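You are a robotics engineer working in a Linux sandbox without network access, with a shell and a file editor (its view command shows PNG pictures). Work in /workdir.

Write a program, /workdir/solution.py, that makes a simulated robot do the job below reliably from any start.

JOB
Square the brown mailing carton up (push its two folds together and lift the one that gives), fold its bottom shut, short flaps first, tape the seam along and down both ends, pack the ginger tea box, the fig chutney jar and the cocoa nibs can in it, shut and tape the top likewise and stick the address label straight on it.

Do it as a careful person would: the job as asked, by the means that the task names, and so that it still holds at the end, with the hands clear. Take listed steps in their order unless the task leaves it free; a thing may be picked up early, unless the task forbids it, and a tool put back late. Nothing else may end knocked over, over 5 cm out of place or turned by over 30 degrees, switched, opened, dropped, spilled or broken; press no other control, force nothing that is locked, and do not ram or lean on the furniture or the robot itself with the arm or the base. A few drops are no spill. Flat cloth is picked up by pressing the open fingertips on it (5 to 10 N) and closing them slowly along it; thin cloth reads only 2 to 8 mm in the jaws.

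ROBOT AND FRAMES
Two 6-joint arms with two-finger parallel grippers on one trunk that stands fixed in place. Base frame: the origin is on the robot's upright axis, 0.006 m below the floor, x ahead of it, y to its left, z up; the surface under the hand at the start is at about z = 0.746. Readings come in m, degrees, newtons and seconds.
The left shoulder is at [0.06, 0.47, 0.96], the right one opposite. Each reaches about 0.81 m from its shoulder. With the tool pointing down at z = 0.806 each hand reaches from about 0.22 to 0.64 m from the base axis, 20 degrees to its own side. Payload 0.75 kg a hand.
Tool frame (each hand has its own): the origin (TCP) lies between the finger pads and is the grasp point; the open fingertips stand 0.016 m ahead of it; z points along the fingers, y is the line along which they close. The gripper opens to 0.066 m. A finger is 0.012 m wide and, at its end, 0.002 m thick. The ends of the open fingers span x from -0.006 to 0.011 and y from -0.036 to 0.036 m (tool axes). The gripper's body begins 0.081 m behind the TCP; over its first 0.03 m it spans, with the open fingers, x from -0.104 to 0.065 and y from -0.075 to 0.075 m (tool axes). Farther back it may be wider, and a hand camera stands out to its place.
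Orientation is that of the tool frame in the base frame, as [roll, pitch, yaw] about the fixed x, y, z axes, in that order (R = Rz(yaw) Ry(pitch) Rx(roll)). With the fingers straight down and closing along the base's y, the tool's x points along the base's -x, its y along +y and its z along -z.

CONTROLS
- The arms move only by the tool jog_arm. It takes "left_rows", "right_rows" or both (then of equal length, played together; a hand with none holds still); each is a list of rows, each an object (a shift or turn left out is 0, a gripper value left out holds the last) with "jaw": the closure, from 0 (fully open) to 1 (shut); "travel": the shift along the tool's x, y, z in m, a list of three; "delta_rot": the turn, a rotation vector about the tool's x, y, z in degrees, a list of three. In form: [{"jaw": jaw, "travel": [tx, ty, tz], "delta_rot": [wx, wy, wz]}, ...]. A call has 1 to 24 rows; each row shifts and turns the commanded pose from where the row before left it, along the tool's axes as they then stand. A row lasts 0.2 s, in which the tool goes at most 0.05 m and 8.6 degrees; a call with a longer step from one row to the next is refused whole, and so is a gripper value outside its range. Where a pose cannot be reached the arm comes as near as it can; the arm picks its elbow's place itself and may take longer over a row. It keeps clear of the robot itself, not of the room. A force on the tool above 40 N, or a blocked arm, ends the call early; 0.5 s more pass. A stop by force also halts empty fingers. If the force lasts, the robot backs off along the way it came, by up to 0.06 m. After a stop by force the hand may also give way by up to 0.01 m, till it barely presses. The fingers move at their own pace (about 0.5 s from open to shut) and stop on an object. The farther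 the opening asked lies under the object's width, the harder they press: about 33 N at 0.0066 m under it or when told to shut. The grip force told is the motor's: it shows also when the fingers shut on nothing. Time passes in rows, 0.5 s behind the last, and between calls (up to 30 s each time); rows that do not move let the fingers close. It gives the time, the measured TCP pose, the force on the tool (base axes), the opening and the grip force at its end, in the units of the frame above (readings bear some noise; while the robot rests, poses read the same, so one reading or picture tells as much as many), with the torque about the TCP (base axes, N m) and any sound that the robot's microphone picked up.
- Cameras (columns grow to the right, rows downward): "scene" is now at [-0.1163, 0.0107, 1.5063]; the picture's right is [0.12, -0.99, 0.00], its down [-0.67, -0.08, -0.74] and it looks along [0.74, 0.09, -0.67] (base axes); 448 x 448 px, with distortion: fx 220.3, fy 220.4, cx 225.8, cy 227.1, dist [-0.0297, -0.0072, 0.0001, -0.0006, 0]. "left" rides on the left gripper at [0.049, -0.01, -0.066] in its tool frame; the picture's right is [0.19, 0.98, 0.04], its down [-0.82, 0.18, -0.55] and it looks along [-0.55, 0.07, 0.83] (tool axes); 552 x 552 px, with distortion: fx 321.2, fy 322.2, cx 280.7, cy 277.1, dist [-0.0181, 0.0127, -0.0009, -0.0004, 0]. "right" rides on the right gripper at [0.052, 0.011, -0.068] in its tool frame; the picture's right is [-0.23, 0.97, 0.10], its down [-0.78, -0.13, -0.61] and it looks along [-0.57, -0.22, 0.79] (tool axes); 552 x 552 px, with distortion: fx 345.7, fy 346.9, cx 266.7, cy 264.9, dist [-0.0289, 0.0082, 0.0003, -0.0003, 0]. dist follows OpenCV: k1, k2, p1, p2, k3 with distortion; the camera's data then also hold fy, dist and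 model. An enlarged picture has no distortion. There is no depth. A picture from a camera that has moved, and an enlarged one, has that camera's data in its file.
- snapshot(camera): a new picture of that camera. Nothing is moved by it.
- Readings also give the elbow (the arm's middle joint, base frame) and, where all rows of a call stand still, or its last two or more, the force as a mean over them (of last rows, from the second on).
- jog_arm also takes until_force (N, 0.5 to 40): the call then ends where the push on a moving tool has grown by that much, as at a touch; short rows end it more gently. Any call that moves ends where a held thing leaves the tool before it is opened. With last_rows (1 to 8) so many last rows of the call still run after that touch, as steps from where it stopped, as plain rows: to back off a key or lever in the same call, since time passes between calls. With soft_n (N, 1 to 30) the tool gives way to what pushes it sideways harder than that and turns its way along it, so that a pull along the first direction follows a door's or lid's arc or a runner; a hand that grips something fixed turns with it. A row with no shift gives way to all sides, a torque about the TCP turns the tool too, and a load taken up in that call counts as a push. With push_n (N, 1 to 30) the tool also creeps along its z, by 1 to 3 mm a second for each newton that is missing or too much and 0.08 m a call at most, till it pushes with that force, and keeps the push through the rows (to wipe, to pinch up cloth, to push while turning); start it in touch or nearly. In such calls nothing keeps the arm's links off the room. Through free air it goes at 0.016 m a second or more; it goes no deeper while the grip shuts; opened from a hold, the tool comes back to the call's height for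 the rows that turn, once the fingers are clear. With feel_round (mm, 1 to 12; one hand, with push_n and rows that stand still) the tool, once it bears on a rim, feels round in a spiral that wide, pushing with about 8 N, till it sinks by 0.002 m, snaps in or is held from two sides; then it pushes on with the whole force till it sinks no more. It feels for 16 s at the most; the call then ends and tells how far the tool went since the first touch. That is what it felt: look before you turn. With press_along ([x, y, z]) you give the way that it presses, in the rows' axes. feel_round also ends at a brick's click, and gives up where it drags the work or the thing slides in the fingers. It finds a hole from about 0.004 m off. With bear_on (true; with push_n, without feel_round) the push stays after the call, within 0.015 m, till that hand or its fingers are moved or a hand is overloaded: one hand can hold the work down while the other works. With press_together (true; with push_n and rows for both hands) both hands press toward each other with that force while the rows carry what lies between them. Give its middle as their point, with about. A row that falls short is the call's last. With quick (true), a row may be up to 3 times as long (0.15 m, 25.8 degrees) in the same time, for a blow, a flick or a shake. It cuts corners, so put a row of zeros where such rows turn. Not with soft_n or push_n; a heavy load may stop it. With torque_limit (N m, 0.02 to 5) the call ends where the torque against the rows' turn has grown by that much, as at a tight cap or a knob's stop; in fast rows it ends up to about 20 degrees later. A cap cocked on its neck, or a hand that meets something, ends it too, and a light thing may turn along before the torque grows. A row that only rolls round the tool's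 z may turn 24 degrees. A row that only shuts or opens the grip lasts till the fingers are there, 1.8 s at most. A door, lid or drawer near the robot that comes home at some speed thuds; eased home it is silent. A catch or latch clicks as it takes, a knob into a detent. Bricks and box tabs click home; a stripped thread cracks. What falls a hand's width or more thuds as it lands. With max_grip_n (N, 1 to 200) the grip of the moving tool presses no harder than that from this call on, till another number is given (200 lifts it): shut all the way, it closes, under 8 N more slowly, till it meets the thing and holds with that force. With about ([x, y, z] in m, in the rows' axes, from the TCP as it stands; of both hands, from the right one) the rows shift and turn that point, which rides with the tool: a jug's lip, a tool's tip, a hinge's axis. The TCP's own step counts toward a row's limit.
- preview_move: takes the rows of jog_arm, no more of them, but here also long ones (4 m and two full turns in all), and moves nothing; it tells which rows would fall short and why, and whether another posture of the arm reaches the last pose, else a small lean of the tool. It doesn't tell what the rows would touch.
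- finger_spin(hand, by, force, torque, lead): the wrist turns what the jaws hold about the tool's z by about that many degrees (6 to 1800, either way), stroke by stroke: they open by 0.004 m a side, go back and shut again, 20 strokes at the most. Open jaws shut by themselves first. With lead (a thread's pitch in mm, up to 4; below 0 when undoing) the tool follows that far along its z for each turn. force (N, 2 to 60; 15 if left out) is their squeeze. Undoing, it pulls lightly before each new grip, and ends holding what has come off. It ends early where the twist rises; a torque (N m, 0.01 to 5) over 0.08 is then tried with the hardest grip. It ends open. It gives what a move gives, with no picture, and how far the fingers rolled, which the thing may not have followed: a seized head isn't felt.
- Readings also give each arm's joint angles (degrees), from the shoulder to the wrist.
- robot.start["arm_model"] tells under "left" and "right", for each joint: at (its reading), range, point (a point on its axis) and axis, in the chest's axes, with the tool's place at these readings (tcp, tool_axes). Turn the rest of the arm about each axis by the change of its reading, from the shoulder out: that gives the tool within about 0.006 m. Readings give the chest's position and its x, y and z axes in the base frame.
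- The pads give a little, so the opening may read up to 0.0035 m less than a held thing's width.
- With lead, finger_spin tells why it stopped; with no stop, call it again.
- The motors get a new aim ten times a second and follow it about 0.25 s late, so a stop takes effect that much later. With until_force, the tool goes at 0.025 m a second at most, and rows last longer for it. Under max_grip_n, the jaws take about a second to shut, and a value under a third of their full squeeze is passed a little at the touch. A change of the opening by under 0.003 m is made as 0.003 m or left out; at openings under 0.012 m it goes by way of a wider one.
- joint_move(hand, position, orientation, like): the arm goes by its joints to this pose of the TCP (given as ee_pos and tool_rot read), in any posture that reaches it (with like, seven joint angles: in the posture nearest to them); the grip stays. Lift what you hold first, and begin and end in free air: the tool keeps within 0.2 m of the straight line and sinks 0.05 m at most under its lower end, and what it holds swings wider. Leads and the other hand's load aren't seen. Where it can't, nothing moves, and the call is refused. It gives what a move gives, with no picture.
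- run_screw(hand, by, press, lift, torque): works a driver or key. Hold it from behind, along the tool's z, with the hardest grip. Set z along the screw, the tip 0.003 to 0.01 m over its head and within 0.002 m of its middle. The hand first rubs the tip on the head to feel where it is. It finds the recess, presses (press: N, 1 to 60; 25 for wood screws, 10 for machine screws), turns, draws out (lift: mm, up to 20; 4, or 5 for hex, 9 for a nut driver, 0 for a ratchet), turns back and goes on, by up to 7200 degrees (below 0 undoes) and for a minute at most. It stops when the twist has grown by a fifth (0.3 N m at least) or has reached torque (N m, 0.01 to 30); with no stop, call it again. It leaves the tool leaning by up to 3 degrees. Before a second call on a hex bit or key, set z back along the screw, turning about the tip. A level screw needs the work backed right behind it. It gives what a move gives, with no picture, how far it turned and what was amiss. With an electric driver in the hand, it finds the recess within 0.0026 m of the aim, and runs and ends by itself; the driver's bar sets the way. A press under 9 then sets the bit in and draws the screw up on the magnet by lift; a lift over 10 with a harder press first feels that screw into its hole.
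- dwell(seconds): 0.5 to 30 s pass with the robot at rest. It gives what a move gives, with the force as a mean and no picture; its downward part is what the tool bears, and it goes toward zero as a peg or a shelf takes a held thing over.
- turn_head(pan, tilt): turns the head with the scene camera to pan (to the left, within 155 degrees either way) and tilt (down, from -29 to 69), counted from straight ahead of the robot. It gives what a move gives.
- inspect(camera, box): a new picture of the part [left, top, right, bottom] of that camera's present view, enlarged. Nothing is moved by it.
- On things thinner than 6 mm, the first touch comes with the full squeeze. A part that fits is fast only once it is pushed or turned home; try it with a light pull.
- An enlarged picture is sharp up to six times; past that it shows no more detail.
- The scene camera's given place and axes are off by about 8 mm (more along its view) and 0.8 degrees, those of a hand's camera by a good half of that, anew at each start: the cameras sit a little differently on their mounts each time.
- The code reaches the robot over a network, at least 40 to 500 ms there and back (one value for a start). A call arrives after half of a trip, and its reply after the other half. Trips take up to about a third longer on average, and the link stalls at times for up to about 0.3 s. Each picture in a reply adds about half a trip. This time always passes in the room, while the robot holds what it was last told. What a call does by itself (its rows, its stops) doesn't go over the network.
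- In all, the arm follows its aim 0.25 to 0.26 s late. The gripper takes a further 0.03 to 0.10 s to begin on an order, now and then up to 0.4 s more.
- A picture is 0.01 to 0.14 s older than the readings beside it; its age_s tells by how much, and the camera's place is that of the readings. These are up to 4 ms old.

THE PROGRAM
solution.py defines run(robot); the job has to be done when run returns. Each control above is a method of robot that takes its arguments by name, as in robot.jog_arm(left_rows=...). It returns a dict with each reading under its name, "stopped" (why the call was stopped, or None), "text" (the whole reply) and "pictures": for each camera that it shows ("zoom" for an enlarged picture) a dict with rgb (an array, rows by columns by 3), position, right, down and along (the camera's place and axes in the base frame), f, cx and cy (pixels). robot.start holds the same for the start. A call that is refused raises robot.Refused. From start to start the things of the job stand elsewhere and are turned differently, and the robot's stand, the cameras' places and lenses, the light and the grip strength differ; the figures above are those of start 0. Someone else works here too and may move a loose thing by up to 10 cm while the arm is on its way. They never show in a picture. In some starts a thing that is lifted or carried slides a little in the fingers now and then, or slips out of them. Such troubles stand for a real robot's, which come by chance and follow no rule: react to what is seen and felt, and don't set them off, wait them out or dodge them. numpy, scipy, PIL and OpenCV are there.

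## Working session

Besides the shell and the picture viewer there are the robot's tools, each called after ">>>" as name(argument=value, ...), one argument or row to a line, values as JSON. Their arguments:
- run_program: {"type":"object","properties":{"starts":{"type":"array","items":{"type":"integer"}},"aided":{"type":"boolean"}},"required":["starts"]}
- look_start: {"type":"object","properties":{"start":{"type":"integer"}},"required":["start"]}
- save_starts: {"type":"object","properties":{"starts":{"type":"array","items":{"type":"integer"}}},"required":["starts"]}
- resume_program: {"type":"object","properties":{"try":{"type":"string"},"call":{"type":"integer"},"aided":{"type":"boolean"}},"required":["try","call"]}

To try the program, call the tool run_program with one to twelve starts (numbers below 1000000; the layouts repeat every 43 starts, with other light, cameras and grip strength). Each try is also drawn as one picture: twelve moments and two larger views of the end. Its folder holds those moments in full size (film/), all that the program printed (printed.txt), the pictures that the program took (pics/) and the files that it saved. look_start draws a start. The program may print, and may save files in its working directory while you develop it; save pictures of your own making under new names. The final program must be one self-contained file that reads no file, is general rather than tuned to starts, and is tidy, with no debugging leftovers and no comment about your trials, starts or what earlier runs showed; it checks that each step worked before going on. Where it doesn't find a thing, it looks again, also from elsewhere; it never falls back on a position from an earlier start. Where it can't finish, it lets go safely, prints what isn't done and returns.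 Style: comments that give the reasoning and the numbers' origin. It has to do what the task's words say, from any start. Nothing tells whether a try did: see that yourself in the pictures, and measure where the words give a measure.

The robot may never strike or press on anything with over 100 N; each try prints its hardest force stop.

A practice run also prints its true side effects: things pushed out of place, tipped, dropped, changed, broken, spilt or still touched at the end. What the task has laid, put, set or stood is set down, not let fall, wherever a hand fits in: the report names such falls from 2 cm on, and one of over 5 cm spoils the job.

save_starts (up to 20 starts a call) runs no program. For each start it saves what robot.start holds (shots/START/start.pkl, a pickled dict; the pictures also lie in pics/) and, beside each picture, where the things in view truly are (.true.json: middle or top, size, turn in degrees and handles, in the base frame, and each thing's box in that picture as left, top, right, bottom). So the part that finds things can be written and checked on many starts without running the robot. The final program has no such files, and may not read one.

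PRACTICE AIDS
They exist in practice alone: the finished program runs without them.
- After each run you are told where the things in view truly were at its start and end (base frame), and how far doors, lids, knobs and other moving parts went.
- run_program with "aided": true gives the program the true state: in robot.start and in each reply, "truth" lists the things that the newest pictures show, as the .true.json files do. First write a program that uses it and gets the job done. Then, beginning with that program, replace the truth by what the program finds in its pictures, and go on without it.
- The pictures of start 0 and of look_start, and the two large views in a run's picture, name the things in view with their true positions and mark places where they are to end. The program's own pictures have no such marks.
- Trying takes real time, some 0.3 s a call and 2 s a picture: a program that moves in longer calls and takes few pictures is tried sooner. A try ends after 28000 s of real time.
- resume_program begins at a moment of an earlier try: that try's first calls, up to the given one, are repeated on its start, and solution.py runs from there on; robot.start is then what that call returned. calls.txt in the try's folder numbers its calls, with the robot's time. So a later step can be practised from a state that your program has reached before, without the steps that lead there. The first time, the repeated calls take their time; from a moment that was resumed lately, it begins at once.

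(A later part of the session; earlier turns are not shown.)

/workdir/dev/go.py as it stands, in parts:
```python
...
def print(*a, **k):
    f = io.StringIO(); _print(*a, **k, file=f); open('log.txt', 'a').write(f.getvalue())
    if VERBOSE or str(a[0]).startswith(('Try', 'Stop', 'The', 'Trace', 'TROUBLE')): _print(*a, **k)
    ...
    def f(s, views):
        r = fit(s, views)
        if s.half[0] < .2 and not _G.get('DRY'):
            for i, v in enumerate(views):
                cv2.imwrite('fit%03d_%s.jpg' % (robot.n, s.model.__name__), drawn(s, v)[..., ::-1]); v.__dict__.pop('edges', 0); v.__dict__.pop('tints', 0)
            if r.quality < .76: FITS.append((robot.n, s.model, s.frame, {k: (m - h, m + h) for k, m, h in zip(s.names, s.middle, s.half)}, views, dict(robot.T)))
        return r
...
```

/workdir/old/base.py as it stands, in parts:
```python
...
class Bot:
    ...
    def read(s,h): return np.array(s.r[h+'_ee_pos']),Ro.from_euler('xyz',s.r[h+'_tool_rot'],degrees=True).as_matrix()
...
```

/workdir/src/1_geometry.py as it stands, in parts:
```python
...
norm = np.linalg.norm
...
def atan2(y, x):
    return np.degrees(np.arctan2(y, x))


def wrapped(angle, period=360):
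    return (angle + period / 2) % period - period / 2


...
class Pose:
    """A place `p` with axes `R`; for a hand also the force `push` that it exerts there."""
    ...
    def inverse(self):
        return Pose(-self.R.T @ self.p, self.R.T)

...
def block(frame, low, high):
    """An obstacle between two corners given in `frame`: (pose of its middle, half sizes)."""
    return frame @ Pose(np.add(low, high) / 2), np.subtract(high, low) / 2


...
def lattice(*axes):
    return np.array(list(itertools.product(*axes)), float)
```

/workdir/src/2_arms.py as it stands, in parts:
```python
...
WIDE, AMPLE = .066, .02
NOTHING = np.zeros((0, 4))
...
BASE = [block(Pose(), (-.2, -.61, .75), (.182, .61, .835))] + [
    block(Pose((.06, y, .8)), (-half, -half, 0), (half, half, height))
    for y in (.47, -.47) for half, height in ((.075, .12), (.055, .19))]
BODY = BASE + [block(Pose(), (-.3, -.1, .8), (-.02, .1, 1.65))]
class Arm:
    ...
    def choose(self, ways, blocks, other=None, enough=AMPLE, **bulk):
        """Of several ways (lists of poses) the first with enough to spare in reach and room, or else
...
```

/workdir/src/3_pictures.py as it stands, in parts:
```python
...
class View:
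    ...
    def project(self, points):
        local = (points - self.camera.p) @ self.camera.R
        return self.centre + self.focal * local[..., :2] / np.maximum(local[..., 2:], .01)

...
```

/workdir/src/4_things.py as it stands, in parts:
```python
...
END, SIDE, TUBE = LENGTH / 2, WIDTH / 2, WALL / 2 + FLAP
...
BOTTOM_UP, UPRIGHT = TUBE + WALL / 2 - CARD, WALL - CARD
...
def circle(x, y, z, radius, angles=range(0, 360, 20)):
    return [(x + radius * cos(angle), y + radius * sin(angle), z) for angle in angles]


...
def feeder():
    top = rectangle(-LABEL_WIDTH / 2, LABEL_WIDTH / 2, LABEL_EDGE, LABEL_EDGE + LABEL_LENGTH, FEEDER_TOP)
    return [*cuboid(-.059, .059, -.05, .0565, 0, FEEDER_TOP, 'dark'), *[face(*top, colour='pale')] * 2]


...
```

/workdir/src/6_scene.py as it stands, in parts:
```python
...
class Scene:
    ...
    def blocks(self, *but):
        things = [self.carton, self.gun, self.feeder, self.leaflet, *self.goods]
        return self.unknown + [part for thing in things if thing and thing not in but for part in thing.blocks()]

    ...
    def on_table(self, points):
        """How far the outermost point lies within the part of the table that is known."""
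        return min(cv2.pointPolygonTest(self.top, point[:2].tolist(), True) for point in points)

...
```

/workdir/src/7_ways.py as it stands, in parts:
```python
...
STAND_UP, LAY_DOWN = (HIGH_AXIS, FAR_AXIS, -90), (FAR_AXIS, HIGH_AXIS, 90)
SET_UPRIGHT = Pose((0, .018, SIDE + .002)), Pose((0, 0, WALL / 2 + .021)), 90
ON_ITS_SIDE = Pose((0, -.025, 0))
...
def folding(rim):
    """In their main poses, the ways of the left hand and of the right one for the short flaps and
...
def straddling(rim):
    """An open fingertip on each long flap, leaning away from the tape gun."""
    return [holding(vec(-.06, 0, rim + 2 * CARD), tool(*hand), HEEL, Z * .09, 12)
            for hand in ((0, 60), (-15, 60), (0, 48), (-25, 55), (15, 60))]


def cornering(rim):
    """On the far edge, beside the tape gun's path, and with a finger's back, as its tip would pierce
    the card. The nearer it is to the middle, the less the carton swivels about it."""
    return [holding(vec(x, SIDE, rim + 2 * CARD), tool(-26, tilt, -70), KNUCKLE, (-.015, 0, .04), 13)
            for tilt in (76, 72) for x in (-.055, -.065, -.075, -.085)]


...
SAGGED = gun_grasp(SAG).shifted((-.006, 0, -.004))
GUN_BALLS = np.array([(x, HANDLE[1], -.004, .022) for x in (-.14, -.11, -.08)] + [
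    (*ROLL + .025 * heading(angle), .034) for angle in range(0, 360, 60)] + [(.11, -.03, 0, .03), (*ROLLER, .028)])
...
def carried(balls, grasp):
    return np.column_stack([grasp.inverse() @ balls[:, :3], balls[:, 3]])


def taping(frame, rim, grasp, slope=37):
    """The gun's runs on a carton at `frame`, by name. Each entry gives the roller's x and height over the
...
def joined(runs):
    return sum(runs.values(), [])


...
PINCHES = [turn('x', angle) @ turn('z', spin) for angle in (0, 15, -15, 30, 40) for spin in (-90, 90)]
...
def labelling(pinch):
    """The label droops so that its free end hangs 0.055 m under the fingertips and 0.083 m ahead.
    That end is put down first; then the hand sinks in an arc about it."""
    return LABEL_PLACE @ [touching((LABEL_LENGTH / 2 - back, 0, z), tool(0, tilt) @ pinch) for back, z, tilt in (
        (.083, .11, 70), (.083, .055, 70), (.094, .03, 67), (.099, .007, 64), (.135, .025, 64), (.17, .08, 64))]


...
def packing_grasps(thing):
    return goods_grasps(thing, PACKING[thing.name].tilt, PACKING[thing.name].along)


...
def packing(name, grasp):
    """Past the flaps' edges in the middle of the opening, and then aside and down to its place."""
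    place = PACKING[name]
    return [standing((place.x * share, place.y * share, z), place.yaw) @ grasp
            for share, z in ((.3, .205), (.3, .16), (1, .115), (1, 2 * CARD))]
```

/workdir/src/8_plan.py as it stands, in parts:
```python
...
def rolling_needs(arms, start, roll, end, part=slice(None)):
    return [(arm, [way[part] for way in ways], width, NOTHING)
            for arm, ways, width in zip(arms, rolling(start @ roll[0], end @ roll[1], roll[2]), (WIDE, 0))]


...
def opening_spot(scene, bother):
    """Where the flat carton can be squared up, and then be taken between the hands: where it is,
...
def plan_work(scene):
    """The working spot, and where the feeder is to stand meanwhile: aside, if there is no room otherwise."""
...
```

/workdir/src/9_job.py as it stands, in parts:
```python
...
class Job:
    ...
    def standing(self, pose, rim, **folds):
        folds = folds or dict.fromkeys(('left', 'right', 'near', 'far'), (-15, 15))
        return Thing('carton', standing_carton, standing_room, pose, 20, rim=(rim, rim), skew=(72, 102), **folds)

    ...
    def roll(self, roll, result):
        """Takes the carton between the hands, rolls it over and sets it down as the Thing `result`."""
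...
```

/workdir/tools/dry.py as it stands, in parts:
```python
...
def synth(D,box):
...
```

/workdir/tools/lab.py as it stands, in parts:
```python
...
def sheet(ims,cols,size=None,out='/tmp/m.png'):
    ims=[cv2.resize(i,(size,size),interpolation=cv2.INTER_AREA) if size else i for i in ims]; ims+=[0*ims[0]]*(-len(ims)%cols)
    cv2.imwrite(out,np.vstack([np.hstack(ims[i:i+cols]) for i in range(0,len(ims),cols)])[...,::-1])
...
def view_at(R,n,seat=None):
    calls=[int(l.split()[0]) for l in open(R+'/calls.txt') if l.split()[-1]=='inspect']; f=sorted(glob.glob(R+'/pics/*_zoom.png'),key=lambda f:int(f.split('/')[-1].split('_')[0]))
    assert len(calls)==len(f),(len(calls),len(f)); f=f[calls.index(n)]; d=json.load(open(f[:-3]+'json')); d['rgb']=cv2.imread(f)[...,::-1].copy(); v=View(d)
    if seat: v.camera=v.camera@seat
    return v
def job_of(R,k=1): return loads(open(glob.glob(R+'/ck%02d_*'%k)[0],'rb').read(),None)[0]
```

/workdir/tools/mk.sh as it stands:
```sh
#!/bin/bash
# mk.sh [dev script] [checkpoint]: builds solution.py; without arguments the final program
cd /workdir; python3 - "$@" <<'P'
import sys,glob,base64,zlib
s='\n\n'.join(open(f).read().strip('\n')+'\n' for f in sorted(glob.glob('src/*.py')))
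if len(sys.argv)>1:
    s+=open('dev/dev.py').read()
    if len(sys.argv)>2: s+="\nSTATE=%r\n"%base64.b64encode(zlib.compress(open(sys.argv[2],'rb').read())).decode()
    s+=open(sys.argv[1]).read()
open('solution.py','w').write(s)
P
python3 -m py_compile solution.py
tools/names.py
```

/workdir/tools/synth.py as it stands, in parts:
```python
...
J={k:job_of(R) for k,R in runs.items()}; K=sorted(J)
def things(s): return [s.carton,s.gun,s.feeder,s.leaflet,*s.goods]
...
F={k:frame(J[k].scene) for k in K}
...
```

```bash
cd /workdir && cp solution.py old/final_124.py && cp -r src old/src_124 && (cat dev/go.py; echo "LAST = 0") > /tmp/x.py && tools/mk.sh /tmp/x.py; cat tools/dry.py
```

```text
#!/usr/bin/env python3
# dry run of solution.py against a kinematic stub: dry.py [start ...]
import sys,pickle,json,numpy as np,os,glob,cv2,time
from scipy.spatial.transform import Rotation as Ro
def load(path='/workdir/solution.py'):
    G={'__name__':'solution'}; exec(compile(open(path).read(),path,'exec'),G); G['DRY']=True; return G
def survey(st):
    f=sorted(glob.glob(f'/workdir/runs/*_start{st}/survey.pkl')); return pickle.load(open(f[-1],'rb')) if f else None
def axes(p): return np.column_stack([p['right'],p['down'],p['along']])
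def Kof(p): return np.array([[p['f'],0,p['cx']],[0,p['f'],p['cy']],[0,0,1]])
class Stub:
    class Refused(Exception): pass
    def __init__(s,G,st):
        s.st=st; s.G=G; s.start=S=pickle.load(open(f'/workdir/shots/{st}/start.pkl','rb')); s.D=survey(st)
        s.truth=list(s.D['T0'].values()) if s.D else json.load(open(f'/workdir/shots/{st}/pics/000_scene.true.json'))['things']
        S['truth']=s.truth
        s.arm={h:G['Arm'](h) for h in('left','right')}; s.t=0; s.pics=0; s.calls=0
        s.q={h:np.delete(S[h+'_joint angles'],2)*a.mirror for h,a in s.arm.items()}; s.w={h:.066 for h in s.arm}
        s.cmd={h:a.pose_at(s.q[h]) for h,a in s.arm.items()}
    def reply(s,**k):
        s.calls+=1; s.t+=.3; r=dict(text='taken heard rip snap',stopped=None,t=round(s.t,1),**k)
        for h,a in s.arm.items():
            q=s.q[h]-a.lag(s.q[h],np.zeros(3)); r[h+'_joint angles']=np.insert(q*a.mirror,2,0).tolist(); r[h+'_grip_width']=s.w[h]; r[h+'_ee_pos']=a.pose_at(q).p.tolist(); r[h+'_force']=[0,0,0]
        return r
    def set(s,h,pose,like):
        a=s.arm[h]; S=[a.solve([pose],b)[0][0] for b in(1,-1)]; s.cmd[h]=pose
        s.q[h]=min(S,key=lambda q:np.abs(q-like).max())
        if np.linalg.norm(a.pose_at(s.q[h]).p-pose.p)>.001: print('STUB out of reach',h,pose.p)
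    def joint_move(s,hand,position,orientation,like):
        json.dumps([position,orientation,like]); s.t+=1
        s.set(hand,s.G['Pose'](position,Ro.from_euler('xyz',orientation,degrees=True).as_matrix()),np.delete(like,2)*s.arm[hand].mirror); return s.reply()
    def jog_arm(s,**kw):
        json.dumps(kw); n=set()
        for h in s.arm:
            for r in kw.get(h+'_rows',[]):
                n.add(len(kw[h+'_rows'])); t,w=np.array(r.get('travel',[0,0,0.])),np.array(r.get('delta_rot',[0,0,0.]))
                if np.linalg.norm(t)>.05 or np.linalg.norm(w)>8.6: raise s.Refused('row too long')
                s.set(h,s.cmd[h]@s.G['Pose'](t,s.G['twist'](w)),s.q[h])
                if 'jaw' in r: s.w[h]=.066*(1-r['jaw'])
        assert len(n)==1 and 1<=max(n)<=24; s.t+=.2*max(n)+.5; return s.reply()
    def dwell(s,seconds): s.t+=seconds; return s.reply()
    def turn_head(s,pan,tilt): return s.reply()
    def snapshot(s,camera):
        s.pics+=1; return s.reply(pictures={camera:s.D['scene'] if s.D and camera=='scene' else s.start['pictures'][camera]},truth=s.truth)
    def inspect(s,camera,box):
        json.dumps(box); s.pics+=1
        if not s.D: return s.reply(pictures={'zoom':s.start['pictures']['scene']},truth=s.truth)
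        if camera!='scene':
            h,q,p=min((e for e in s.D['hand'] if e[0]==camera),key=lambda e:np.abs(e[1]-s.q[camera]).max())
            r=s.reply(pictures={'zoom':p},truth=s.truth)
            if np.abs(q-s.q[camera]).max()<8: r[h+'_joint angles']=np.insert(q*s.arm[h].mirror,2,0).tolist()
            return r
        return s.reply(pictures={'zoom':synth(s.D,box)},truth=s.truth)
def synth(D,box):
    c=D['scene']; l,t,r,b=box; k=448/max(r-l,b-t)
    p=dict(position=c['position'],right=c['right'],down=c['down'],along=c['along'],f=c['f']*k,cx=(c['cx']+.5-l)*k-.5,cy=(c['cy']+.5-t)*k-.5)
    out=np.zeros((448,448,3),np.uint8)
    for q in [c]+D['over']+D['tiles']:
        H=Kof(p)@axes(p).T@axes(q)@np.linalg.inv(Kof(q)); k=q['f']/p['f']
        im=cv2.GaussianBlur(q['rgb'],(0,0),.45*k) if k>1.5 else q['rgb']
        m=cv2.warpPerspective(np.pad(np.ones((444,444),np.uint8),2),H,(448,448),flags=cv2.INTER_NEAREST)>0
        if m.any(): out[m]=cv2.warpPerspective(im,H,(448,448),flags=cv2.INTER_CUBIC)[m]
    return dict(p,rgb=out)
if __name__=='__main__':
    os.makedirs('/tmp/dry',exist_ok=True); os.chdir('/tmp/dry')
    for st in sys.argv[1:] or ['16']:
        os.makedirs('/tmp/dry/'+st,exist_ok=True); os.chdir('/tmp/dry/'+st); G=load(); R=Stub(G,st); t=time.time(); G['run'](R); print(f'== dry {st}: {R.calls} calls, {R.pics} pics, sim {R.t:.0f} s, cpu {time.time()-t:.0f} s',flush=True)
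```

>>> run_program(
  starts=[40,41,42],
  aided=true,
)

```text
start 40: the program ran to its end; ended at 176 s after 68 calls; force stops 0; side effects: none; picture: runs/125_start40/film.png
truly, at the start (base frame, m): brown mailing carton middle [0.366, -0.12, 0.742], turned -97.0 degrees; ginger tea box middle [0.246, 0.114, 0.768], turned 123.0 degrees; brown mailing carton inside top [0.322, -0.115, 0.819], turned -97.0 degrees; fig chutney jar middle [0.381, 0.065, 0.773], turned -69.0 degrees; cocoa nibs can middle [0.375, 0.136, 0.775], turned -74.0 degrees; address label middle [0.495, 0.172, 0.815], turned -104.0 degrees; brown mailing carton left wall middle [0.37, -0.085, 0.749], turned to 2.0 degrees (shut 90.0, open 0.0); brown mailing carton left bottom flap middle [0.286, -0.076, 0.749], turned to 0.0 degrees (shut 90.0, open 0.0); brown mailing carton front bottom flap middle [0.278, -0.11, 0.742], turned to 0.0 degrees (shut 90.0, open 0.0); brown mailing carton back wall middle [0.349, -0.269, 0.751], turned to 178.0 degrees (shut 90.0, open 0.0); brown mailing carton left top flap middle [0.455, -0.095, 0.749], turned to 0.0 degrees (shut 90.0, open 0.0); brown mailing carton back bottom flap middle [0.261, -0.259, 0.751], turned to 0.0 degrees (shut 90.0, open 0.0); brown mailing carton front top flap middle [0.455, -0.13, 0.742], turned to 0.0 degrees (shut 90.0, open 0.0); brown mailing carton back top flap middle [0.438, -0.279, 0.751], turned to 0.0 degrees (shut 90.0, open 0.0); label feeder middle [0.52, 0.166, 0.778], turned -104.0 degrees; carton leaflet middle [0.721, -0.235, 0.873], turned -80.0 degrees
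truly, at the end (base frame, m): brown mailing carton middle [0.366, -0.12, 0.742], turned -97.0 degrees; ginger tea box middle [0.246, 0.114, 0.768], turned 123.0 degrees; brown mailing carton inside top [0.322, -0.115, 0.819], turned -97.0 degrees; fig chutney jar middle [0.381, 0.065, 0.773], turned -69.0 degrees; cocoa nibs can middle [0.375, 0.136, 0.775], turned -74.0 degrees; address label middle [0.495, 0.172, 0.815], turned -104.0 degrees; red tape gun middle [0.381, -0.588, 0.769], turned 36.0 degrees
truly, parts that move: brown mailing carton left wall turns from 90 (shut) to 0 (open) degrees: 2 at the start, 2 to 2 on the way, 2 at the end; brown mailing carton left bottom flap turns from 90 (shut) to 0 (open) degrees: 0 at the start, 0 to 0 on the way, 0 at the end; brown mailing carton front bottom flap turns from 90 (shut) to 0 (open) degrees: 0 at the start, 0 to 0 on the way, 0 at the end; brown mailing carton back wall turns from 90 (shut) to 0 (open) degrees: 178 at the start, 178 to 178 on the way, 178 at the end; brown mailing carton left top flap turns from 90 (shut) to 0 (open) degrees: 0 at the start, 0 to 0 on the way, 0 at the end; brown mailing carton back bottom flap turns from 90 (shut) to 0 (open) degrees: 0 at the start, 0 to 0 on the way, 0 at the end; brown mailing carton front top flap turns from 90 (shut) to 0 (open) degrees: 0 at the start, 0 to 0 on the way, 0 at the end; brown mailing carton back top flap turns from 90 (shut) to 0 (open) degrees: 0 at the start, 0 to 0 on the way, 0 at the end
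The end

start 41: the program ran to its end; ended at 176 s after 68 calls; force stops 0; side effects: none; picture: runs/125_start41/film.png
truly, at the start (base frame, m): brown mailing carton middle [0.487, -0.046, 0.746], turned -77.0 degrees; ginger tea box middle [0.319, 0.234, 0.772], turned 13.0 degrees; brown mailing carton inside top [0.443, -0.056, 0.823], turned -77.0 degrees; fig chutney jar middle [0.449, 0.176, 0.777], turned -71.0 degrees; cocoa nibs can middle [0.41, 0.269, 0.778], turned -94.0 degrees; address label middle [0.536, 0.27, 0.819], turned -78.0 degrees; brown mailing carton left bottom flap middle [0.396, -0.031, 0.752], turned to 0.0 degrees (shut 90.0, open 0.0); brown mailing carton front bottom flap middle [0.4, -0.066, 0.746], turned to 0.0 degrees (shut 90.0, open 0.0); brown mailing carton back bottom flap middle [0.435, -0.212, 0.755], turned to 0.0 degrees (shut 90.0, open 0.0); label feeder middle [0.562, 0.275, 0.782], turned -78.0 degrees; brown mailing carton left wall middle [0.478, -0.012, 0.752], turned to 2.0 degrees (shut 90.0, open 0.0); brown mailing carton back wall middle [0.521, -0.192, 0.755], turned to 178.0 degrees (shut 90.0, open 0.0); brown mailing carton left top flap middle [0.561, 0.008, 0.752], turned to 0.0 degrees (shut 90.0, open 0.0)
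truly, at the end (base frame, m): brown mailing carton middle [0.487, -0.046, 0.746], turned -77.0 degrees; ginger tea box middle [0.319, 0.234, 0.772], turned 13.0 degrees; brown mailing carton inside top [0.443, -0.056, 0.823], turned -77.0 degrees; fig chutney jar middle [0.449, 0.176, 0.777], turned -71.0 degrees; cocoa nibs can middle [0.41, 0.269, 0.778], turned -94.0 degrees; address label middle [0.536, 0.27, 0.819], turned -78.0 degrees; label feeder middle [0.562, 0.275, 0.782], turned -78.0 degrees
truly, parts that move: brown mailing carton left bottom flap turns from 90 (shut) to 0 (open) degrees: 0 at the start, 0 to 0 on the way, 0 at the end; brown mailing carton front bottom flap turns from 90 (shut) to 0 (open) degrees: 0 at the start, 0 to 0 on the way, 0 at the end; brown mailing carton back bottom flap turns from 90 (shut) to 0 (open) degrees: 0 at the start, 0 to 0 on the way, 0 at the end; brown mailing carton left wall turns from 90 (shut) to 0 (open) degrees: 2 at the start, 2 to 2 on the way, 2 at the end; brown mailing carton back wall turns from 90 (shut) to 0 (open) degrees: 178 at the start, 178 to 178 on the way, 178 at the end; brown mailing carton left top flap turns from 90 (shut) to 0 (open) degrees: 0 at the start, 0 to 0 on the way, 0 at the end; brown mailing carton front top flap turns from 90 (shut) to 0 (open) degrees: 0 at the start, 0 to 0 on the way, 0 at the end; brown mailing carton back top flap turns from 90 (shut) to 0 (open) degrees: 0 at the start, 0 to 0 on the way, 0 at the end
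The end

start 42: the program ran to its end; ended at 194 s after 68 calls; force stops 0; side effects: none; picture: runs/125_start42/film.png
truly, at the start (base frame, m): ginger tea box middle [0.254, 0.011, 0.763], turned -128.0 degrees; brown mailing carton inside top [0.288, -0.317, 0.811], turned -115.0 degrees; fig chutney jar middle [0.321, -0.049, 0.765], turned -81.0 degrees; cocoa nibs can middle [0.343, 0.024, 0.768], turned -85.0 degrees; address label middle [0.451, -0.024, 0.807], turned -105.0 degrees; label feeder middle [0.476, -0.031, 0.77], turned -105.0 degrees; brown mailing carton back top flap middle [0.347, -0.509, 0.743], turned to 0.0 degrees (shut 90.0, open 0.0); brown mailing carton back wall middle [0.266, -0.472, 0.743], turned to 178.0 degrees (shut 90.0, open 0.0); brown mailing carton front top flap middle [0.409, -0.373, 0.734], turned to 0.0 degrees (shut 90.0, open 0.0); brown mailing carton left top flap middle [0.421, -0.339, 0.74], turned to 0.0 degrees (shut 90.0, open 0.0); brown mailing carton left wall middle [0.343, -0.304, 0.74], turned to 2.0 degrees (shut 90.0, open 0.0); brown mailing carton back bottom flap middle [0.186, -0.435, 0.743], turned to 0.0 degrees (shut 90.0, open 0.0); brown mailing carton front bottom flap middle [0.248, -0.299, 0.734], turned to 0.0 degrees (shut 90.0, open 0.0); brown mailing carton left bottom flap middle [0.266, -0.269, 0.74], turned to 0.0 degrees (shut 90.0, open 0.0); carton leaflet middle [0.644, -0.397, 0.865], turned -93.0 degrees; red tape gun middle [0.271, -0.741, 0.761], turned -64.0 degrees
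truly, at the end (base frame, m): ginger tea box middle [0.254, 0.011, 0.763], turned -128.0 degrees; brown mailing carton inside top [0.288, -0.317, 0.811], turned -115.0 degrees; fig chutney jar middle [0.321, -0.049, 0.765], turned -81.0 degrees; cocoa nibs can middle [0.343, 0.024, 0.768], turned -85.0 degrees; address label middle [0.451, -0.024, 0.807], turned -105.0 degrees; red tape gun middle [0.271, -0.741, 0.761], turned -64.0 degrees; brown mailing carton right top flap middle [0.329, -0.54, 0.737], turned to -0.0 degrees (shut 90.0, open 0.0); brown mailing carton right wall middle [0.252, -0.504, 0.737], turned to 2.0 degrees (shut 90.0, open 0.0); brown mailing carton back top flap middle [0.347, -0.509, 0.743], turned to 0.0 degrees (shut 90.0, open 0.0); brown mailing carton back wall middle [0.266, -0.472, 0.743], turned to 178.0 degrees (shut 90.0, open 0.0); brown mailing carton back bottom flap middle [0.186, -0.435, 0.743], turned to 0.0 degrees (shut 90.0, open 0.0)
truly, parts that move: brown mailing carton back top flap turns from 90 (shut) to 0 (open) degrees: 0 at the start, 0 to 0 on the way, 0 at the end; brown mailing carton back wall turns from 90 (shut) to 0 (open) degrees: 178 at the start, 178 to 178 on the way, 178 at the end; brown mailing carton front top flap turns from 90 (shut) to 0 (open) degrees: 0 at the start, 0 to 0 on the way, 0 at the end; brown mailing carton left top flap turns from 90 (shut) to 0 (open) degrees: 0 at the start, 0 to 0 on the way, 0 at the end; brown mailing carton left wall turns from 90 (shut) to 0 (open) degrees: 2 at the start, 2 to 2 on the way, 2 at the end; brown mailing carton back bottom flap turns from 90 (shut) to 0 (open) degrees: 0 at the start, 0 to 0 on the way, 0 at the end; brown mailing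 carton front bottom flap turns from 90 (shut) to 0 (open) degrees: 0 at the start, 0 to 0 on the way, 0 at the end; brown mailing carton left bottom flap turns from 90 (shut) to 0 (open) degrees: 0 at the start, 0 to 0 on the way, 0 at the end
The end
```

```bash
cd /workdir && tools/mk.sh dev/go.py && cat >> tools/lab.py <<'E'
def topview(s,balls=None,marks=(),extra=(),title='',S=420):
    im=np.full((int(.85*S),int(1.6*S),3),255,np.uint8)
    def px(p): p=np.asarray(p); return np.int32(np.stack([(.6-p[...,1])*S,(.85-p[...,0])*S],-1))
    cv2.fillConvexPoly(im,px(s.top[:,0]),(235,225,200))
    if balls is not None:
        for b in balls:
            h=max(0,b[2]-s.table-.07)
            if h<=b[3]: cv2.circle(im,px(b),max(1,int(S*np.sqrt(b[3]**2-h*h))),(170,220,255),-1)
    def bl(B,c):
        for pose,half in B: cv2.polylines(im,[cv2.convexHull(px(pose@(lattice(*[(-1,1)]*3)*half)))],True,c,1)
    bl(BASE,(0,0,0)); bl(extra,(0,160,0))
    for t,c in ((s.carton,(150,90,0)),(s.gun,(255,0,0)),(s.feeder,(0,0,160)),(s.leaflet,(120,120,120)),*[(g,(200,0,200)) for g in s.goods]): bl(t.blocks(),c)
    for m in marks: cv2.circle(im,px(m),2,(0,160,0),-1)
    for x in np.arange(0,.9,.1):
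        for y in np.arange(-1,.7,.1): cv2.circle(im,px((x,y)),2 if abs(y)<.01 else 0,(0,0,0),-1)
    cv2.putText(im,title,(5,18),0,.55,(0,0,0)); return im
E
cat > /tmp/a.py <<'E'
__name__='x'
exec(open('/workdir/tools/synth.py').read())
for k in K:
    s=J[k].scene; f=F[k]; I=f.inverse()
    print('%2d frame %.3f %.3f %4.0f |'%(k,*f.p[:2],f.yaw),' | '.join('%5.2f %5.2f %4.0f'%(*(I@t.pose).p[:2],(I@t.pose).yaw) for t in things(s)[:4]),'|',' '.join('%.2f,%.2f'%tuple((I@t.pose).p[:2]) for t in s.goods))
ims=[]
for k in (41,42):
    s=J[k].scene
    try: w=plan_work(s); ims.append(topview(s,w.balls,extra=s.feeder.blocks(w.feeder)+[block(w.pose,(-END,-SIDE,0),(END,SIDE,.1))],title=str(k)))
    except Trouble as e: ims.append(topview(s,title=str(e)))
sheet(ims,2)
E
python3 /tmp/a.py
```

```text
 0 frame 0.497 -0.029   -5 | -0.01 -0.09 -107 | -0.04 -0.48   41 |  0.10  0.19 -107 |  0.19 -0.17    7 | -0.16,0.17 -0.07,0.27 -0.03,0.11
 1 frame 0.438 -0.181   -7 | -0.02 -0.09  -83 | -0.02 -0.46  -51 |  0.09  0.18 -100 |  0.20 -0.20    3 | -0.16,0.18 -0.04,0.26 -0.06,0.13
 2 frame 0.389 -0.180  -12 | -0.04 -0.12  -77 | -0.04 -0.51   -1 |  0.11  0.22 -108 |  0.19 -0.11   -2 | -0.14,0.18 -0.03,0.20 -0.05,0.14
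 3 frame 0.434 -0.010   -1 | -0.03 -0.12  -83 | -0.02 -0.46   22 |  0.11  0.17  -99 |  0.19 -0.15    4 | -0.14,0.20 -0.06,0.25 -0.05,0.11
 4 frame 0.495 -0.105   -8 |  0.00 -0.12  -96 | -0.03 -0.48   -7 |  0.11  0.20  -68 |  0.18 -0.19   -7 | -0.14,0.16 -0.07,0.28 -0.05,0.14
 5 frame 0.411 -0.224   -4 | -0.03 -0.12  -81 | -0.04 -0.53  -62 |  0.12  0.21  -80 |  0.18 -0.12   -0 | -0.16,0.20 -0.06,0.23 -0.01,0.13
 6 frame 0.389 -0.214  -10 | -0.00 -0.06 -106 | -0.02 -0.54   17 |  0.10  0.19  -78 |  0.20 -0.20   -1 | -0.18,0.18 -0.01,0.26 -0.08,0.16
 7 frame 0.405 -0.153  -13 | -0.03 -0.08  -86 | -0.05 -0.51    9 |  0.12  0.22  -85 |  0.22 -0.15   -4 | -0.15,0.18 -0.06,0.22 -0.04,0.14
 8 frame 0.469 -0.168   -5 | -0.03 -0.12  -82 | -0.02 -0.48    7 |  0.09  0.17  -95 |  0.21 -0.19    0 | -0.14,0.20 -0.06,0.27 -0.05,0.14
 9 frame 0.459 -0.075   15 | -0.01 -0.13 -104 | -0.04 -0.50   20 |  0.13  0.19  -62 |  0.19 -0.13  -14 | -0.15,0.15 -0.04,0.26 -0.07,0.17
10 frame 0.446 -0.142    1 |  0.01 -0.07 -103 | -0.05 -0.45  -29 |  0.09  0.20 -100 |  0.20 -0.19   -7 | -0.15,0.12 -0.04,0.23 -0.07,0.16
11 frame 0.407 -0.105   10 |  0.01 -0.14  -83 | -0.02 -0.46  -59 |  0.09  0.17  -75 |  0.18 -0.16    3 | -0.14,0.25 -0.06,0.23 -0.06,0.13
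12 frame 0.417 -0.227   -5 | -0.04 -0.09 -111 | -0.03 -0.50   -3 |  0.14  0.17  -84 |  0.18 -0.12  -10 | -0.17,0.17 -0.04,0.27 -0.04,0.11
13 frame 0.438 -0.105   11 |  0.01 -0.12 -115 | -0.04 -0.48  -20 |  0.11  0.20 -103 |  0.19 -0.16   -3 | -0.16,0.22 -0.06,0.24 -0.05,0.11
14 frame 0.482 -0.065   13 | -0.02 -0.08  -81 | -0.04 -0.53   75 |  0.10  0.21  -63 |  0.19 -0.14   -9 | -0.13,0.17 -0.05,0.27 -0.05,0.11
15 frame 0.387 -0.144   -5 | -0.00 -0.09  -93 | -0.04 -0.56  -60 |  0.12  0.19 -114 |  0.18 -0.13   -3 | -0.14,0.19 -0.07,0.25 -0.04,0.15
16 frame 0.439 -0.048    1 |  0.00 -0.09 -102 | -0.02 -0.53  -37 |  0.13  0.19  -72 |  0.16 -0.18   -3 | -0.16,0.18 -0.09,0.26 -0.02,0.17
17 frame 0.376 0.022    7 |  0.02 -0.14  -96 | -0.05 -0.45  -33 |  0.09  0.21 -107 |  0.19 -0.16  -16 | -0.13,0.19 -0.06,0.21 -0.07,0.14
18 frame 0.445 0.009   14 | -0.02 -0.13  -96 | -0.04 -0.46    1 |  0.09  0.19  -88 |  0.20 -0.13   -2 | -0.15,0.20 -0.04,0.20 -0.04,0.12
19 frame 0.427 -0.018   16 |  0.01 -0.10  -99 | -0.07 -0.46   33 |  0.12  0.18  -99 |  0.20 -0.12   -1 | -0.17,0.15 -0.06,0.25 -0.03,0.09
20 frame 0.455 -0.088   14 | -0.03 -0.05  -92 | -0.03 -0.53  -30 |  0.12  0.21 -107 |  0.21 -0.17    0 | -0.16,0.19 -0.04,0.22 -0.06,0.13
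21 frame 0.461 0.005    5 | -0.01 -0.12  -80 | -0.03 -0.45  -29 |  0.10  0.17  -83 |  0.18 -0.12   -4 | -0.14,0.19 -0.05,0.22 -0.04,0.10
22 frame 0.497 -0.239   -5 | -0.00 -0.10 -102 | -0.04 -0.49   45 |  0.10  0.21 -113 |  0.19 -0.15  -12 | -0.18,0.22 -0.03,0.20 -0.04,0.11
23 frame 0.452 -0.172    2 | -0.00 -0.07 -132 | -0.03 -0.52  -26 |  0.09  0.19  -66 |  0.20 -0.19   11 | -0.14,0.20 -0.05,0.24 -0.08,0.14
24 frame 0.435 0.006    0 | -0.03 -0.10  -78 | -0.02 -0.50  -43 |  0.10  0.19  -72 |  0.21 -0.19    5 | -0.13,0.19 -0.05,0.26 -0.07,0.15
25 frame 0.301 -0.205  -14 |  0.01 -0.12  -90 | -0.04 -0.52    2 |  0.09  0.19  -93 |  0.18 -0.14  -12 | -0.12,0.17 -0.05,0.26 -0.07,0.16
26 frame 0.433 -0.254   -6 | -0.00 -0.09  -59 | -0.05 -0.47   40 |  0.12  0.20 -104 |  0.23 -0.19   19 | -0.16,0.17 -0.07,0.24 -0.07,0.15
27 frame 0.399 -0.033    5 | -0.03 -0.07 -103 | -0.05 -0.51   14 |  0.10  0.19  -66 |  0.19 -0.12   -5 | -0.13,0.14 -0.05,0.23 -0.03,0.15
28 frame 0.416 -0.055   -6 | -0.05 -0.07  -76 | -0.01 -0.45   65 |  0.10  0.16 -109 |  0.22 -0.19    5 | -0.14,0.21 -0.07,0.23 -0.06,0.12
29 frame 0.374 -0.156  -12 |  0.00 -0.04  -87 | -0.03 -0.48    8 |  0.11  0.20  -87 |  0.19 -0.20    8 | -0.16,0.17 -0.06,0.26 -0.06,0.10
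40 frame 0.415 -0.071   -0 | -0.05 -0.05  -97 | -0.04 -0.52   37 |  0.11  0.23 -104 |  0.22 -0.18   10 | -0.17,0.18 -0.04,0.20 -0.03,0.13
41 frame 0.505 0.067   13 | -0.05 -0.11  -90 | -0.02 -0.48   -9 |  0.10  0.19  -92 |  0.20 -0.14   -2 | -0.15,0.21 -0.05,0.22 -0.03,0.12
42 frame 0.365 -0.221   -7 | -0.02 -0.12 -108 | -0.03 -0.53  -56 |  0.09  0.20  -98 |  0.21 -0.16    3 | -0.13,0.21 -0.05,0.24 -0.06,0.16
```

View /tmp/m.png

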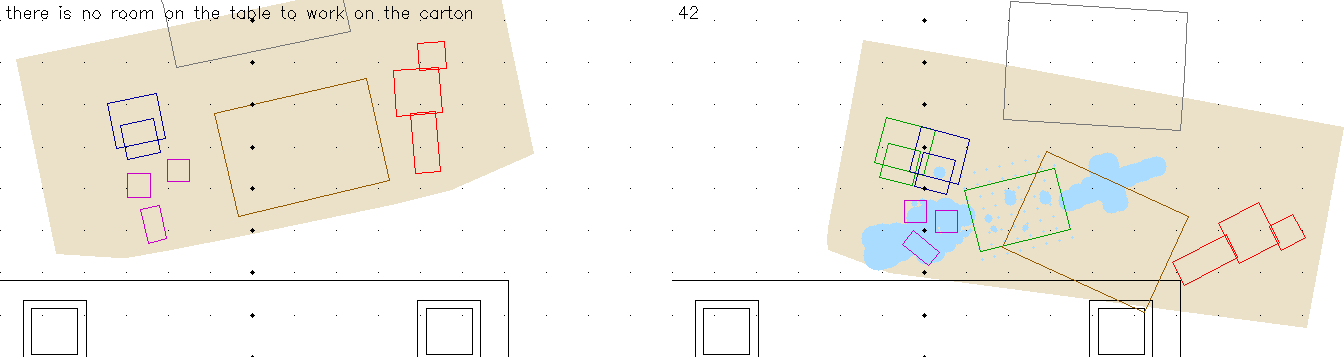

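```bash
cd /workdir && cat > /tmp/a.py <<'E'
__name__='x'
exec(open('/workdir/tools/synth.py').read())
rows=[]
for k in K:
    s=J[k].scene; T=s.top[:,0]; d=np.roll(T,-1,0)-T; L=norm(d,axis=1); i=np.argmin(abs(L-1.16))
    if abs(L[i]-1.16)>.001: print(k,'no sides'); continue
    yaw=wrapped(atan2(d[i,1],d[i,0])-90,180); f=standing((*(T[i]+d[i]/2),s.table),yaw); c=f.inverse()@F[k].p; f=f@Pose((c[0],0,0)); I=f.inverse()
    front=(I@np.c_[T,0*T[:,0]])[:,0].min()
    rows.append((k,*I.p[:2],yaw,c[1],front,*[v for t in things(s)[:4] for v in (*(I@t.pose).p[:2],(I@t.pose).yaw)],*[v for t in s.goods for v in (I@t.pose).p[:2]]))
rows=np.array(rows); np.set_printoptions(linewidth=220,suppress=True,precision=3)
print(rows[np.argsort(rows[:,3]),:6]); print(rows.min(0)[6:]); print(rows.max(0)[6:])
R='runs/125_start41'; s=J[41].scene
ims=[]
for n in [int(l.split()[0]) for l in open(R+'/calls.txt') if l.split()[-1]=='inspect'][-9:-6]:
    v=view_at(R,n,s.seat); im=v.rgb.copy(); cv2.polylines(im,[np.int32(v.project(np.c_[s.top[:,0],np.full(len(s.top),s.table)]))],True,(0,0,255),1); ims.append(im)
sheet(ims,3)
E
python3 /tmp/a.py
```

```text
2 no sides
11 no sides
25 no sides
26 no sides
29 no sides
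42 no sides
[[  7.     -0.429   0.201 -13.044   0.144  -0.224]
 [  6.     -0.419   0.292  -9.719   0.147  -0.209]
 [ 15.     -0.403   0.247  -7.889   0.158  -0.214]
 [ 22.     -0.524   0.318  -7.358   0.144  -0.231]
 [  4.     -0.504   0.183  -6.966   0.139  -0.225]
 [ 12.     -0.441   0.321  -6.801   0.144  -0.216]
 [ 28.     -0.42    0.179  -6.013   0.168  -0.213]
 [  1.     -0.454   0.29   -5.819   0.154  -0.232]
 [  5.     -0.429   0.315  -5.11    0.129  -0.217]
 [ 10.     -0.452   0.282  -2.694   0.161  -0.223]
 [  8.     -0.475   0.303  -2.093   0.152  -0.22 ]
 [  0.     -0.497   0.141  -2.055   0.129  -0.217]
 [ 16.     -0.439   0.196  -0.873   0.154  -0.238]
 [ 23.     -0.453   0.305  -0.171   0.135  -0.216]
 [  3.     -0.434   0.165   0.115   0.153  -0.233]
 [ 40.     -0.411   0.219   2.34    0.131  -0.232]
 [ 24.     -0.435   0.157   3.097   0.139  -0.221]
 [ 27.     -0.396   0.21    3.472   0.153  -0.188]
 [ 21.     -0.46    0.204   3.902   0.178  -0.237]
 [ 17.     -0.376   0.142   5.068   0.131  -0.196]
 [ 13.     -0.418   0.302   8.239   0.135  -0.218]
 [ 14.     -0.462   0.298  10.818   0.144  -0.236]
 [ 20.     -0.429   0.325  11.055   0.151  -0.222]
 [ 19.     -0.415   0.269  11.726   0.165  -0.219]
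 [ 41.     -0.508   0.176  11.888   0.138  -0.221]
 [  9.     -0.431   0.302  12.979   0.125  -0.217]
 [ 18.     -0.433   0.27   14.698   0.166  -0.215]]
[  -0.05    -0.003 -128.912   -0.06    -0.405  -61.318    0.08     0.313 -110.612    0.169   -0.062  -13.986   -0.188    0.268   -0.1      0.337   -0.084    0.238]
[  0.023   0.097 -75.892  -0.001  -0.269  76.382   0.131   0.368 -59.957   0.222   0.064  13.539  -0.125   0.382  -0.016   0.425  -0.01    0.32 ]
```

View /tmp/m.png

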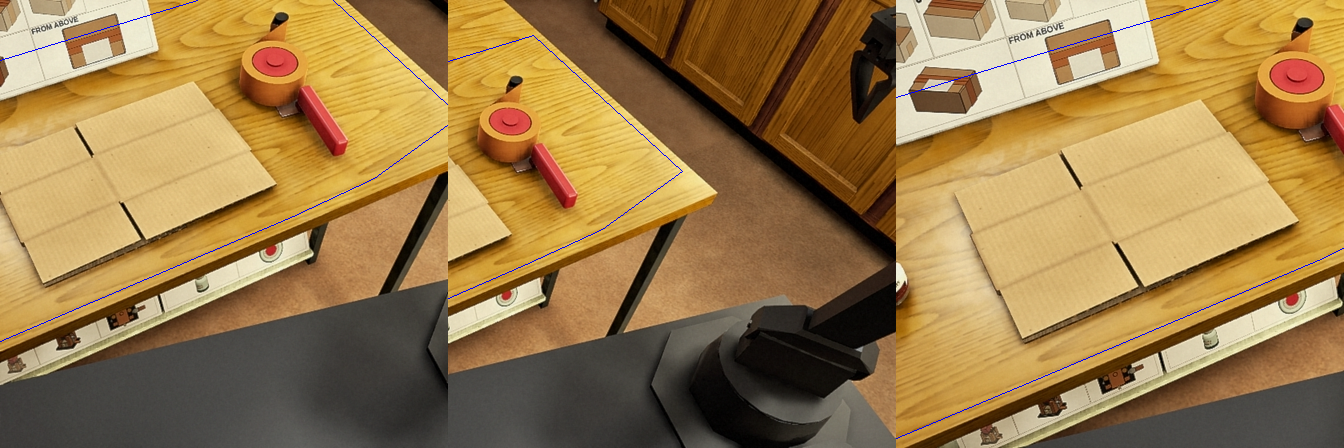

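```bash
cd /workdir && cat > /tmp/a.py <<'E'
exec(open('/workdir/tools/lab.py').read())
s=job_of('runs/125_start41').scene
try: o=opening_spot(s,.005); print('open',o.pose.p,o.pose.yaw,o.margin)
except Trouble as e: print(e)
left,right=arms=s.rig.arms; grasp=SAGGED; needs=[]; names=[]
for rim in (BOTTOM_UP, UPRIGHT):
    needs += [(right, [joined(taping(Pose(), rim, grasp))], .022, carried(GUN_BALLS, grasp)),(left, cornering(rim), 0, NOTHING), (left, straddling(rim), WIDE, NOTHING)]
    needs += [(arm, ways, WIDE, NOTHING) for arm, ways in zip(arms * 2, folding(rim))]
    names+='tape corn strad fL fR farL farR'.split()
needs += rolling_needs(arms, Pose(), STAND_UP, Pose(), slice(-5, None))
needs += rolling_needs(arms, Pose(), LAY_DOWN, ON_ITS_SIDE) + rolling_needs(arms, ON_ITS_SIDE, SET_UPRIGHT, Pose())
needs += [(right, [packing(good.name, packing_grasps(good)[0])], WIDE, NOTHING) for good in s.goods]
needs += [(left, [labelling(PINCHES[0])], 0, NOTHING)]
names+='suL suR ldL ldR upL upR p1 p2 p3 lab'.split()
print(' '*26,' '.join('%5s'%n for n in names))
for x in (.38,.395,.41,.425,.44,.455):
    out=[]
    for y,yaw in lattice(np.arange(-.23,-.10,.0075),range(-88,-50,4)):
        spot=standing((x,y,s.table),yaw); m=[]
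        for arm,ways,w,l in needs:
            m.append(arm.choose(spot@ways,BODY,width=w,load=l).margin)
            if m[-1]<-.035: break
        out.append((min(m),y,yaw,s.on_table(spot@lattice((-END,END),(-SIDE,SIDE),(0,))),m))
    for _,y,yaw,t,m in sorted(out)[::-1][:3]: print('%.3f %.3f %d tab %4.0f  '%(x,y,yaw,1000*t),' '.join('%5.0f'%(1000*v) for v in m))
E
python3 /tmp/a.py
```

```text
open [ 0.4028 -0.046   0.7445] -90.0 0.013
                            tape  corn strad    fL    fR  farL  farR  tape  corn strad    fL    fR  farL  farR   suL   suR   ldL   ldR   upL   upR    p1    p2    p3   lab
0.380 -0.200 -72 tab  -43       5    20    20    20    20    18    20     6    20    20    20    20    18    20    20    20    20    20    20    20    20    20     8     7
0.380 -0.207 -72 tab  -44      12    20    20    20    20    17    20     4    17    20    20    20    12    20    20    20    20    20    20    20    20    20     7     6
0.380 -0.177 -68 tab  -45       2    20    20    20    20    20    20     4    20    20    19    20    20    20    20    20    17    20    20    20    20    20     3     5
0.395 -0.200 -72 tab  -28       3    20    20    20    20    13    20     5    15    20    20    20    14    20    20    20    20    20    20    20    20    20     4     8
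0.395 -0.207 -72 tab  -30      10    20    20    20    20     8    20     3    12    20    20    20    14    20    20    20    20    20    20    20    20    20     4     8
0.395 -0.215 -72 tab  -31      13    20    20    20    20     3    20     1     9    20    20    20    14    20    20    20    20    20    20    20    20    20     3     7
0.410 -0.200 -72 tab  -13       0    20    20    20    20     4    20     3     9    20    20    20    16    20    20    20    20    20    20    20    20    20     0    10
0.410 -0.207 -72 tab  -15       7    20    20    20    20    -1    20     2     6    20    20    20    16    20    20    20    20    20    20    20    20    20    -0     9
0.410 -0.177 -68 tab  -16      -2    20    20    20    20    15    20     1    20    20    20    20    20    20    20    20    20    20    20    20    20    20    -5     6
0.425 -0.200 -72 tab    1      -3    14    20    20    20    -6    20     2     2    20    20    20    13    20    20    20    20    20    20    20    20    20    -4    12
0.425 -0.177 -68 tab   -1      -4    20    20    20    20    18    20     1    19    20    20    20    17    20    20    20    20    20    20    20    20    20   -10     7
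0.425 -0.185 -68 tab   -3       3    20    20    20    20    17    20    -1    17    20    20    20    12    20    20    20    20    20    20    20    20    20   -10     6
0.440 -0.192 -72 tab   17     -13     8    20    20    20   -11    20    -1    -3    20    20    20     7    20    20    20    20    20    20    20    20    20    -8    14
0.440 -0.192 -68 tab   11      -9    20    20    20    20     2    20    -1     9    20    20    20    14    20    20    20    20    20    20    16    20    20   -15     7
0.440 -0.185 -68 tab   12      -2    20    20    20    20     7    20    -1    12    20    20    20    14    20    20    20    20    20    20    16    20    20   -15     7
0.455 -0.192 -68 tab   25     -13    14    18    20    17    -8    20   -12     2    20    20    20    11    20    20    17    20    17    20    11    20    20   -20     8
0.455 -0.185 -68 tab   27      -7    19    20    20    14    -3    20    -0     5    20    20    20    16    20    20    17    20    17    20    11    20    20   -20     9
0.455 -0.177 -68 tab   28     -10    20    20    20    11     2    20     0     8    20    20    20    16    20    20    17    20    17    20    12    20    20   -20    10
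```

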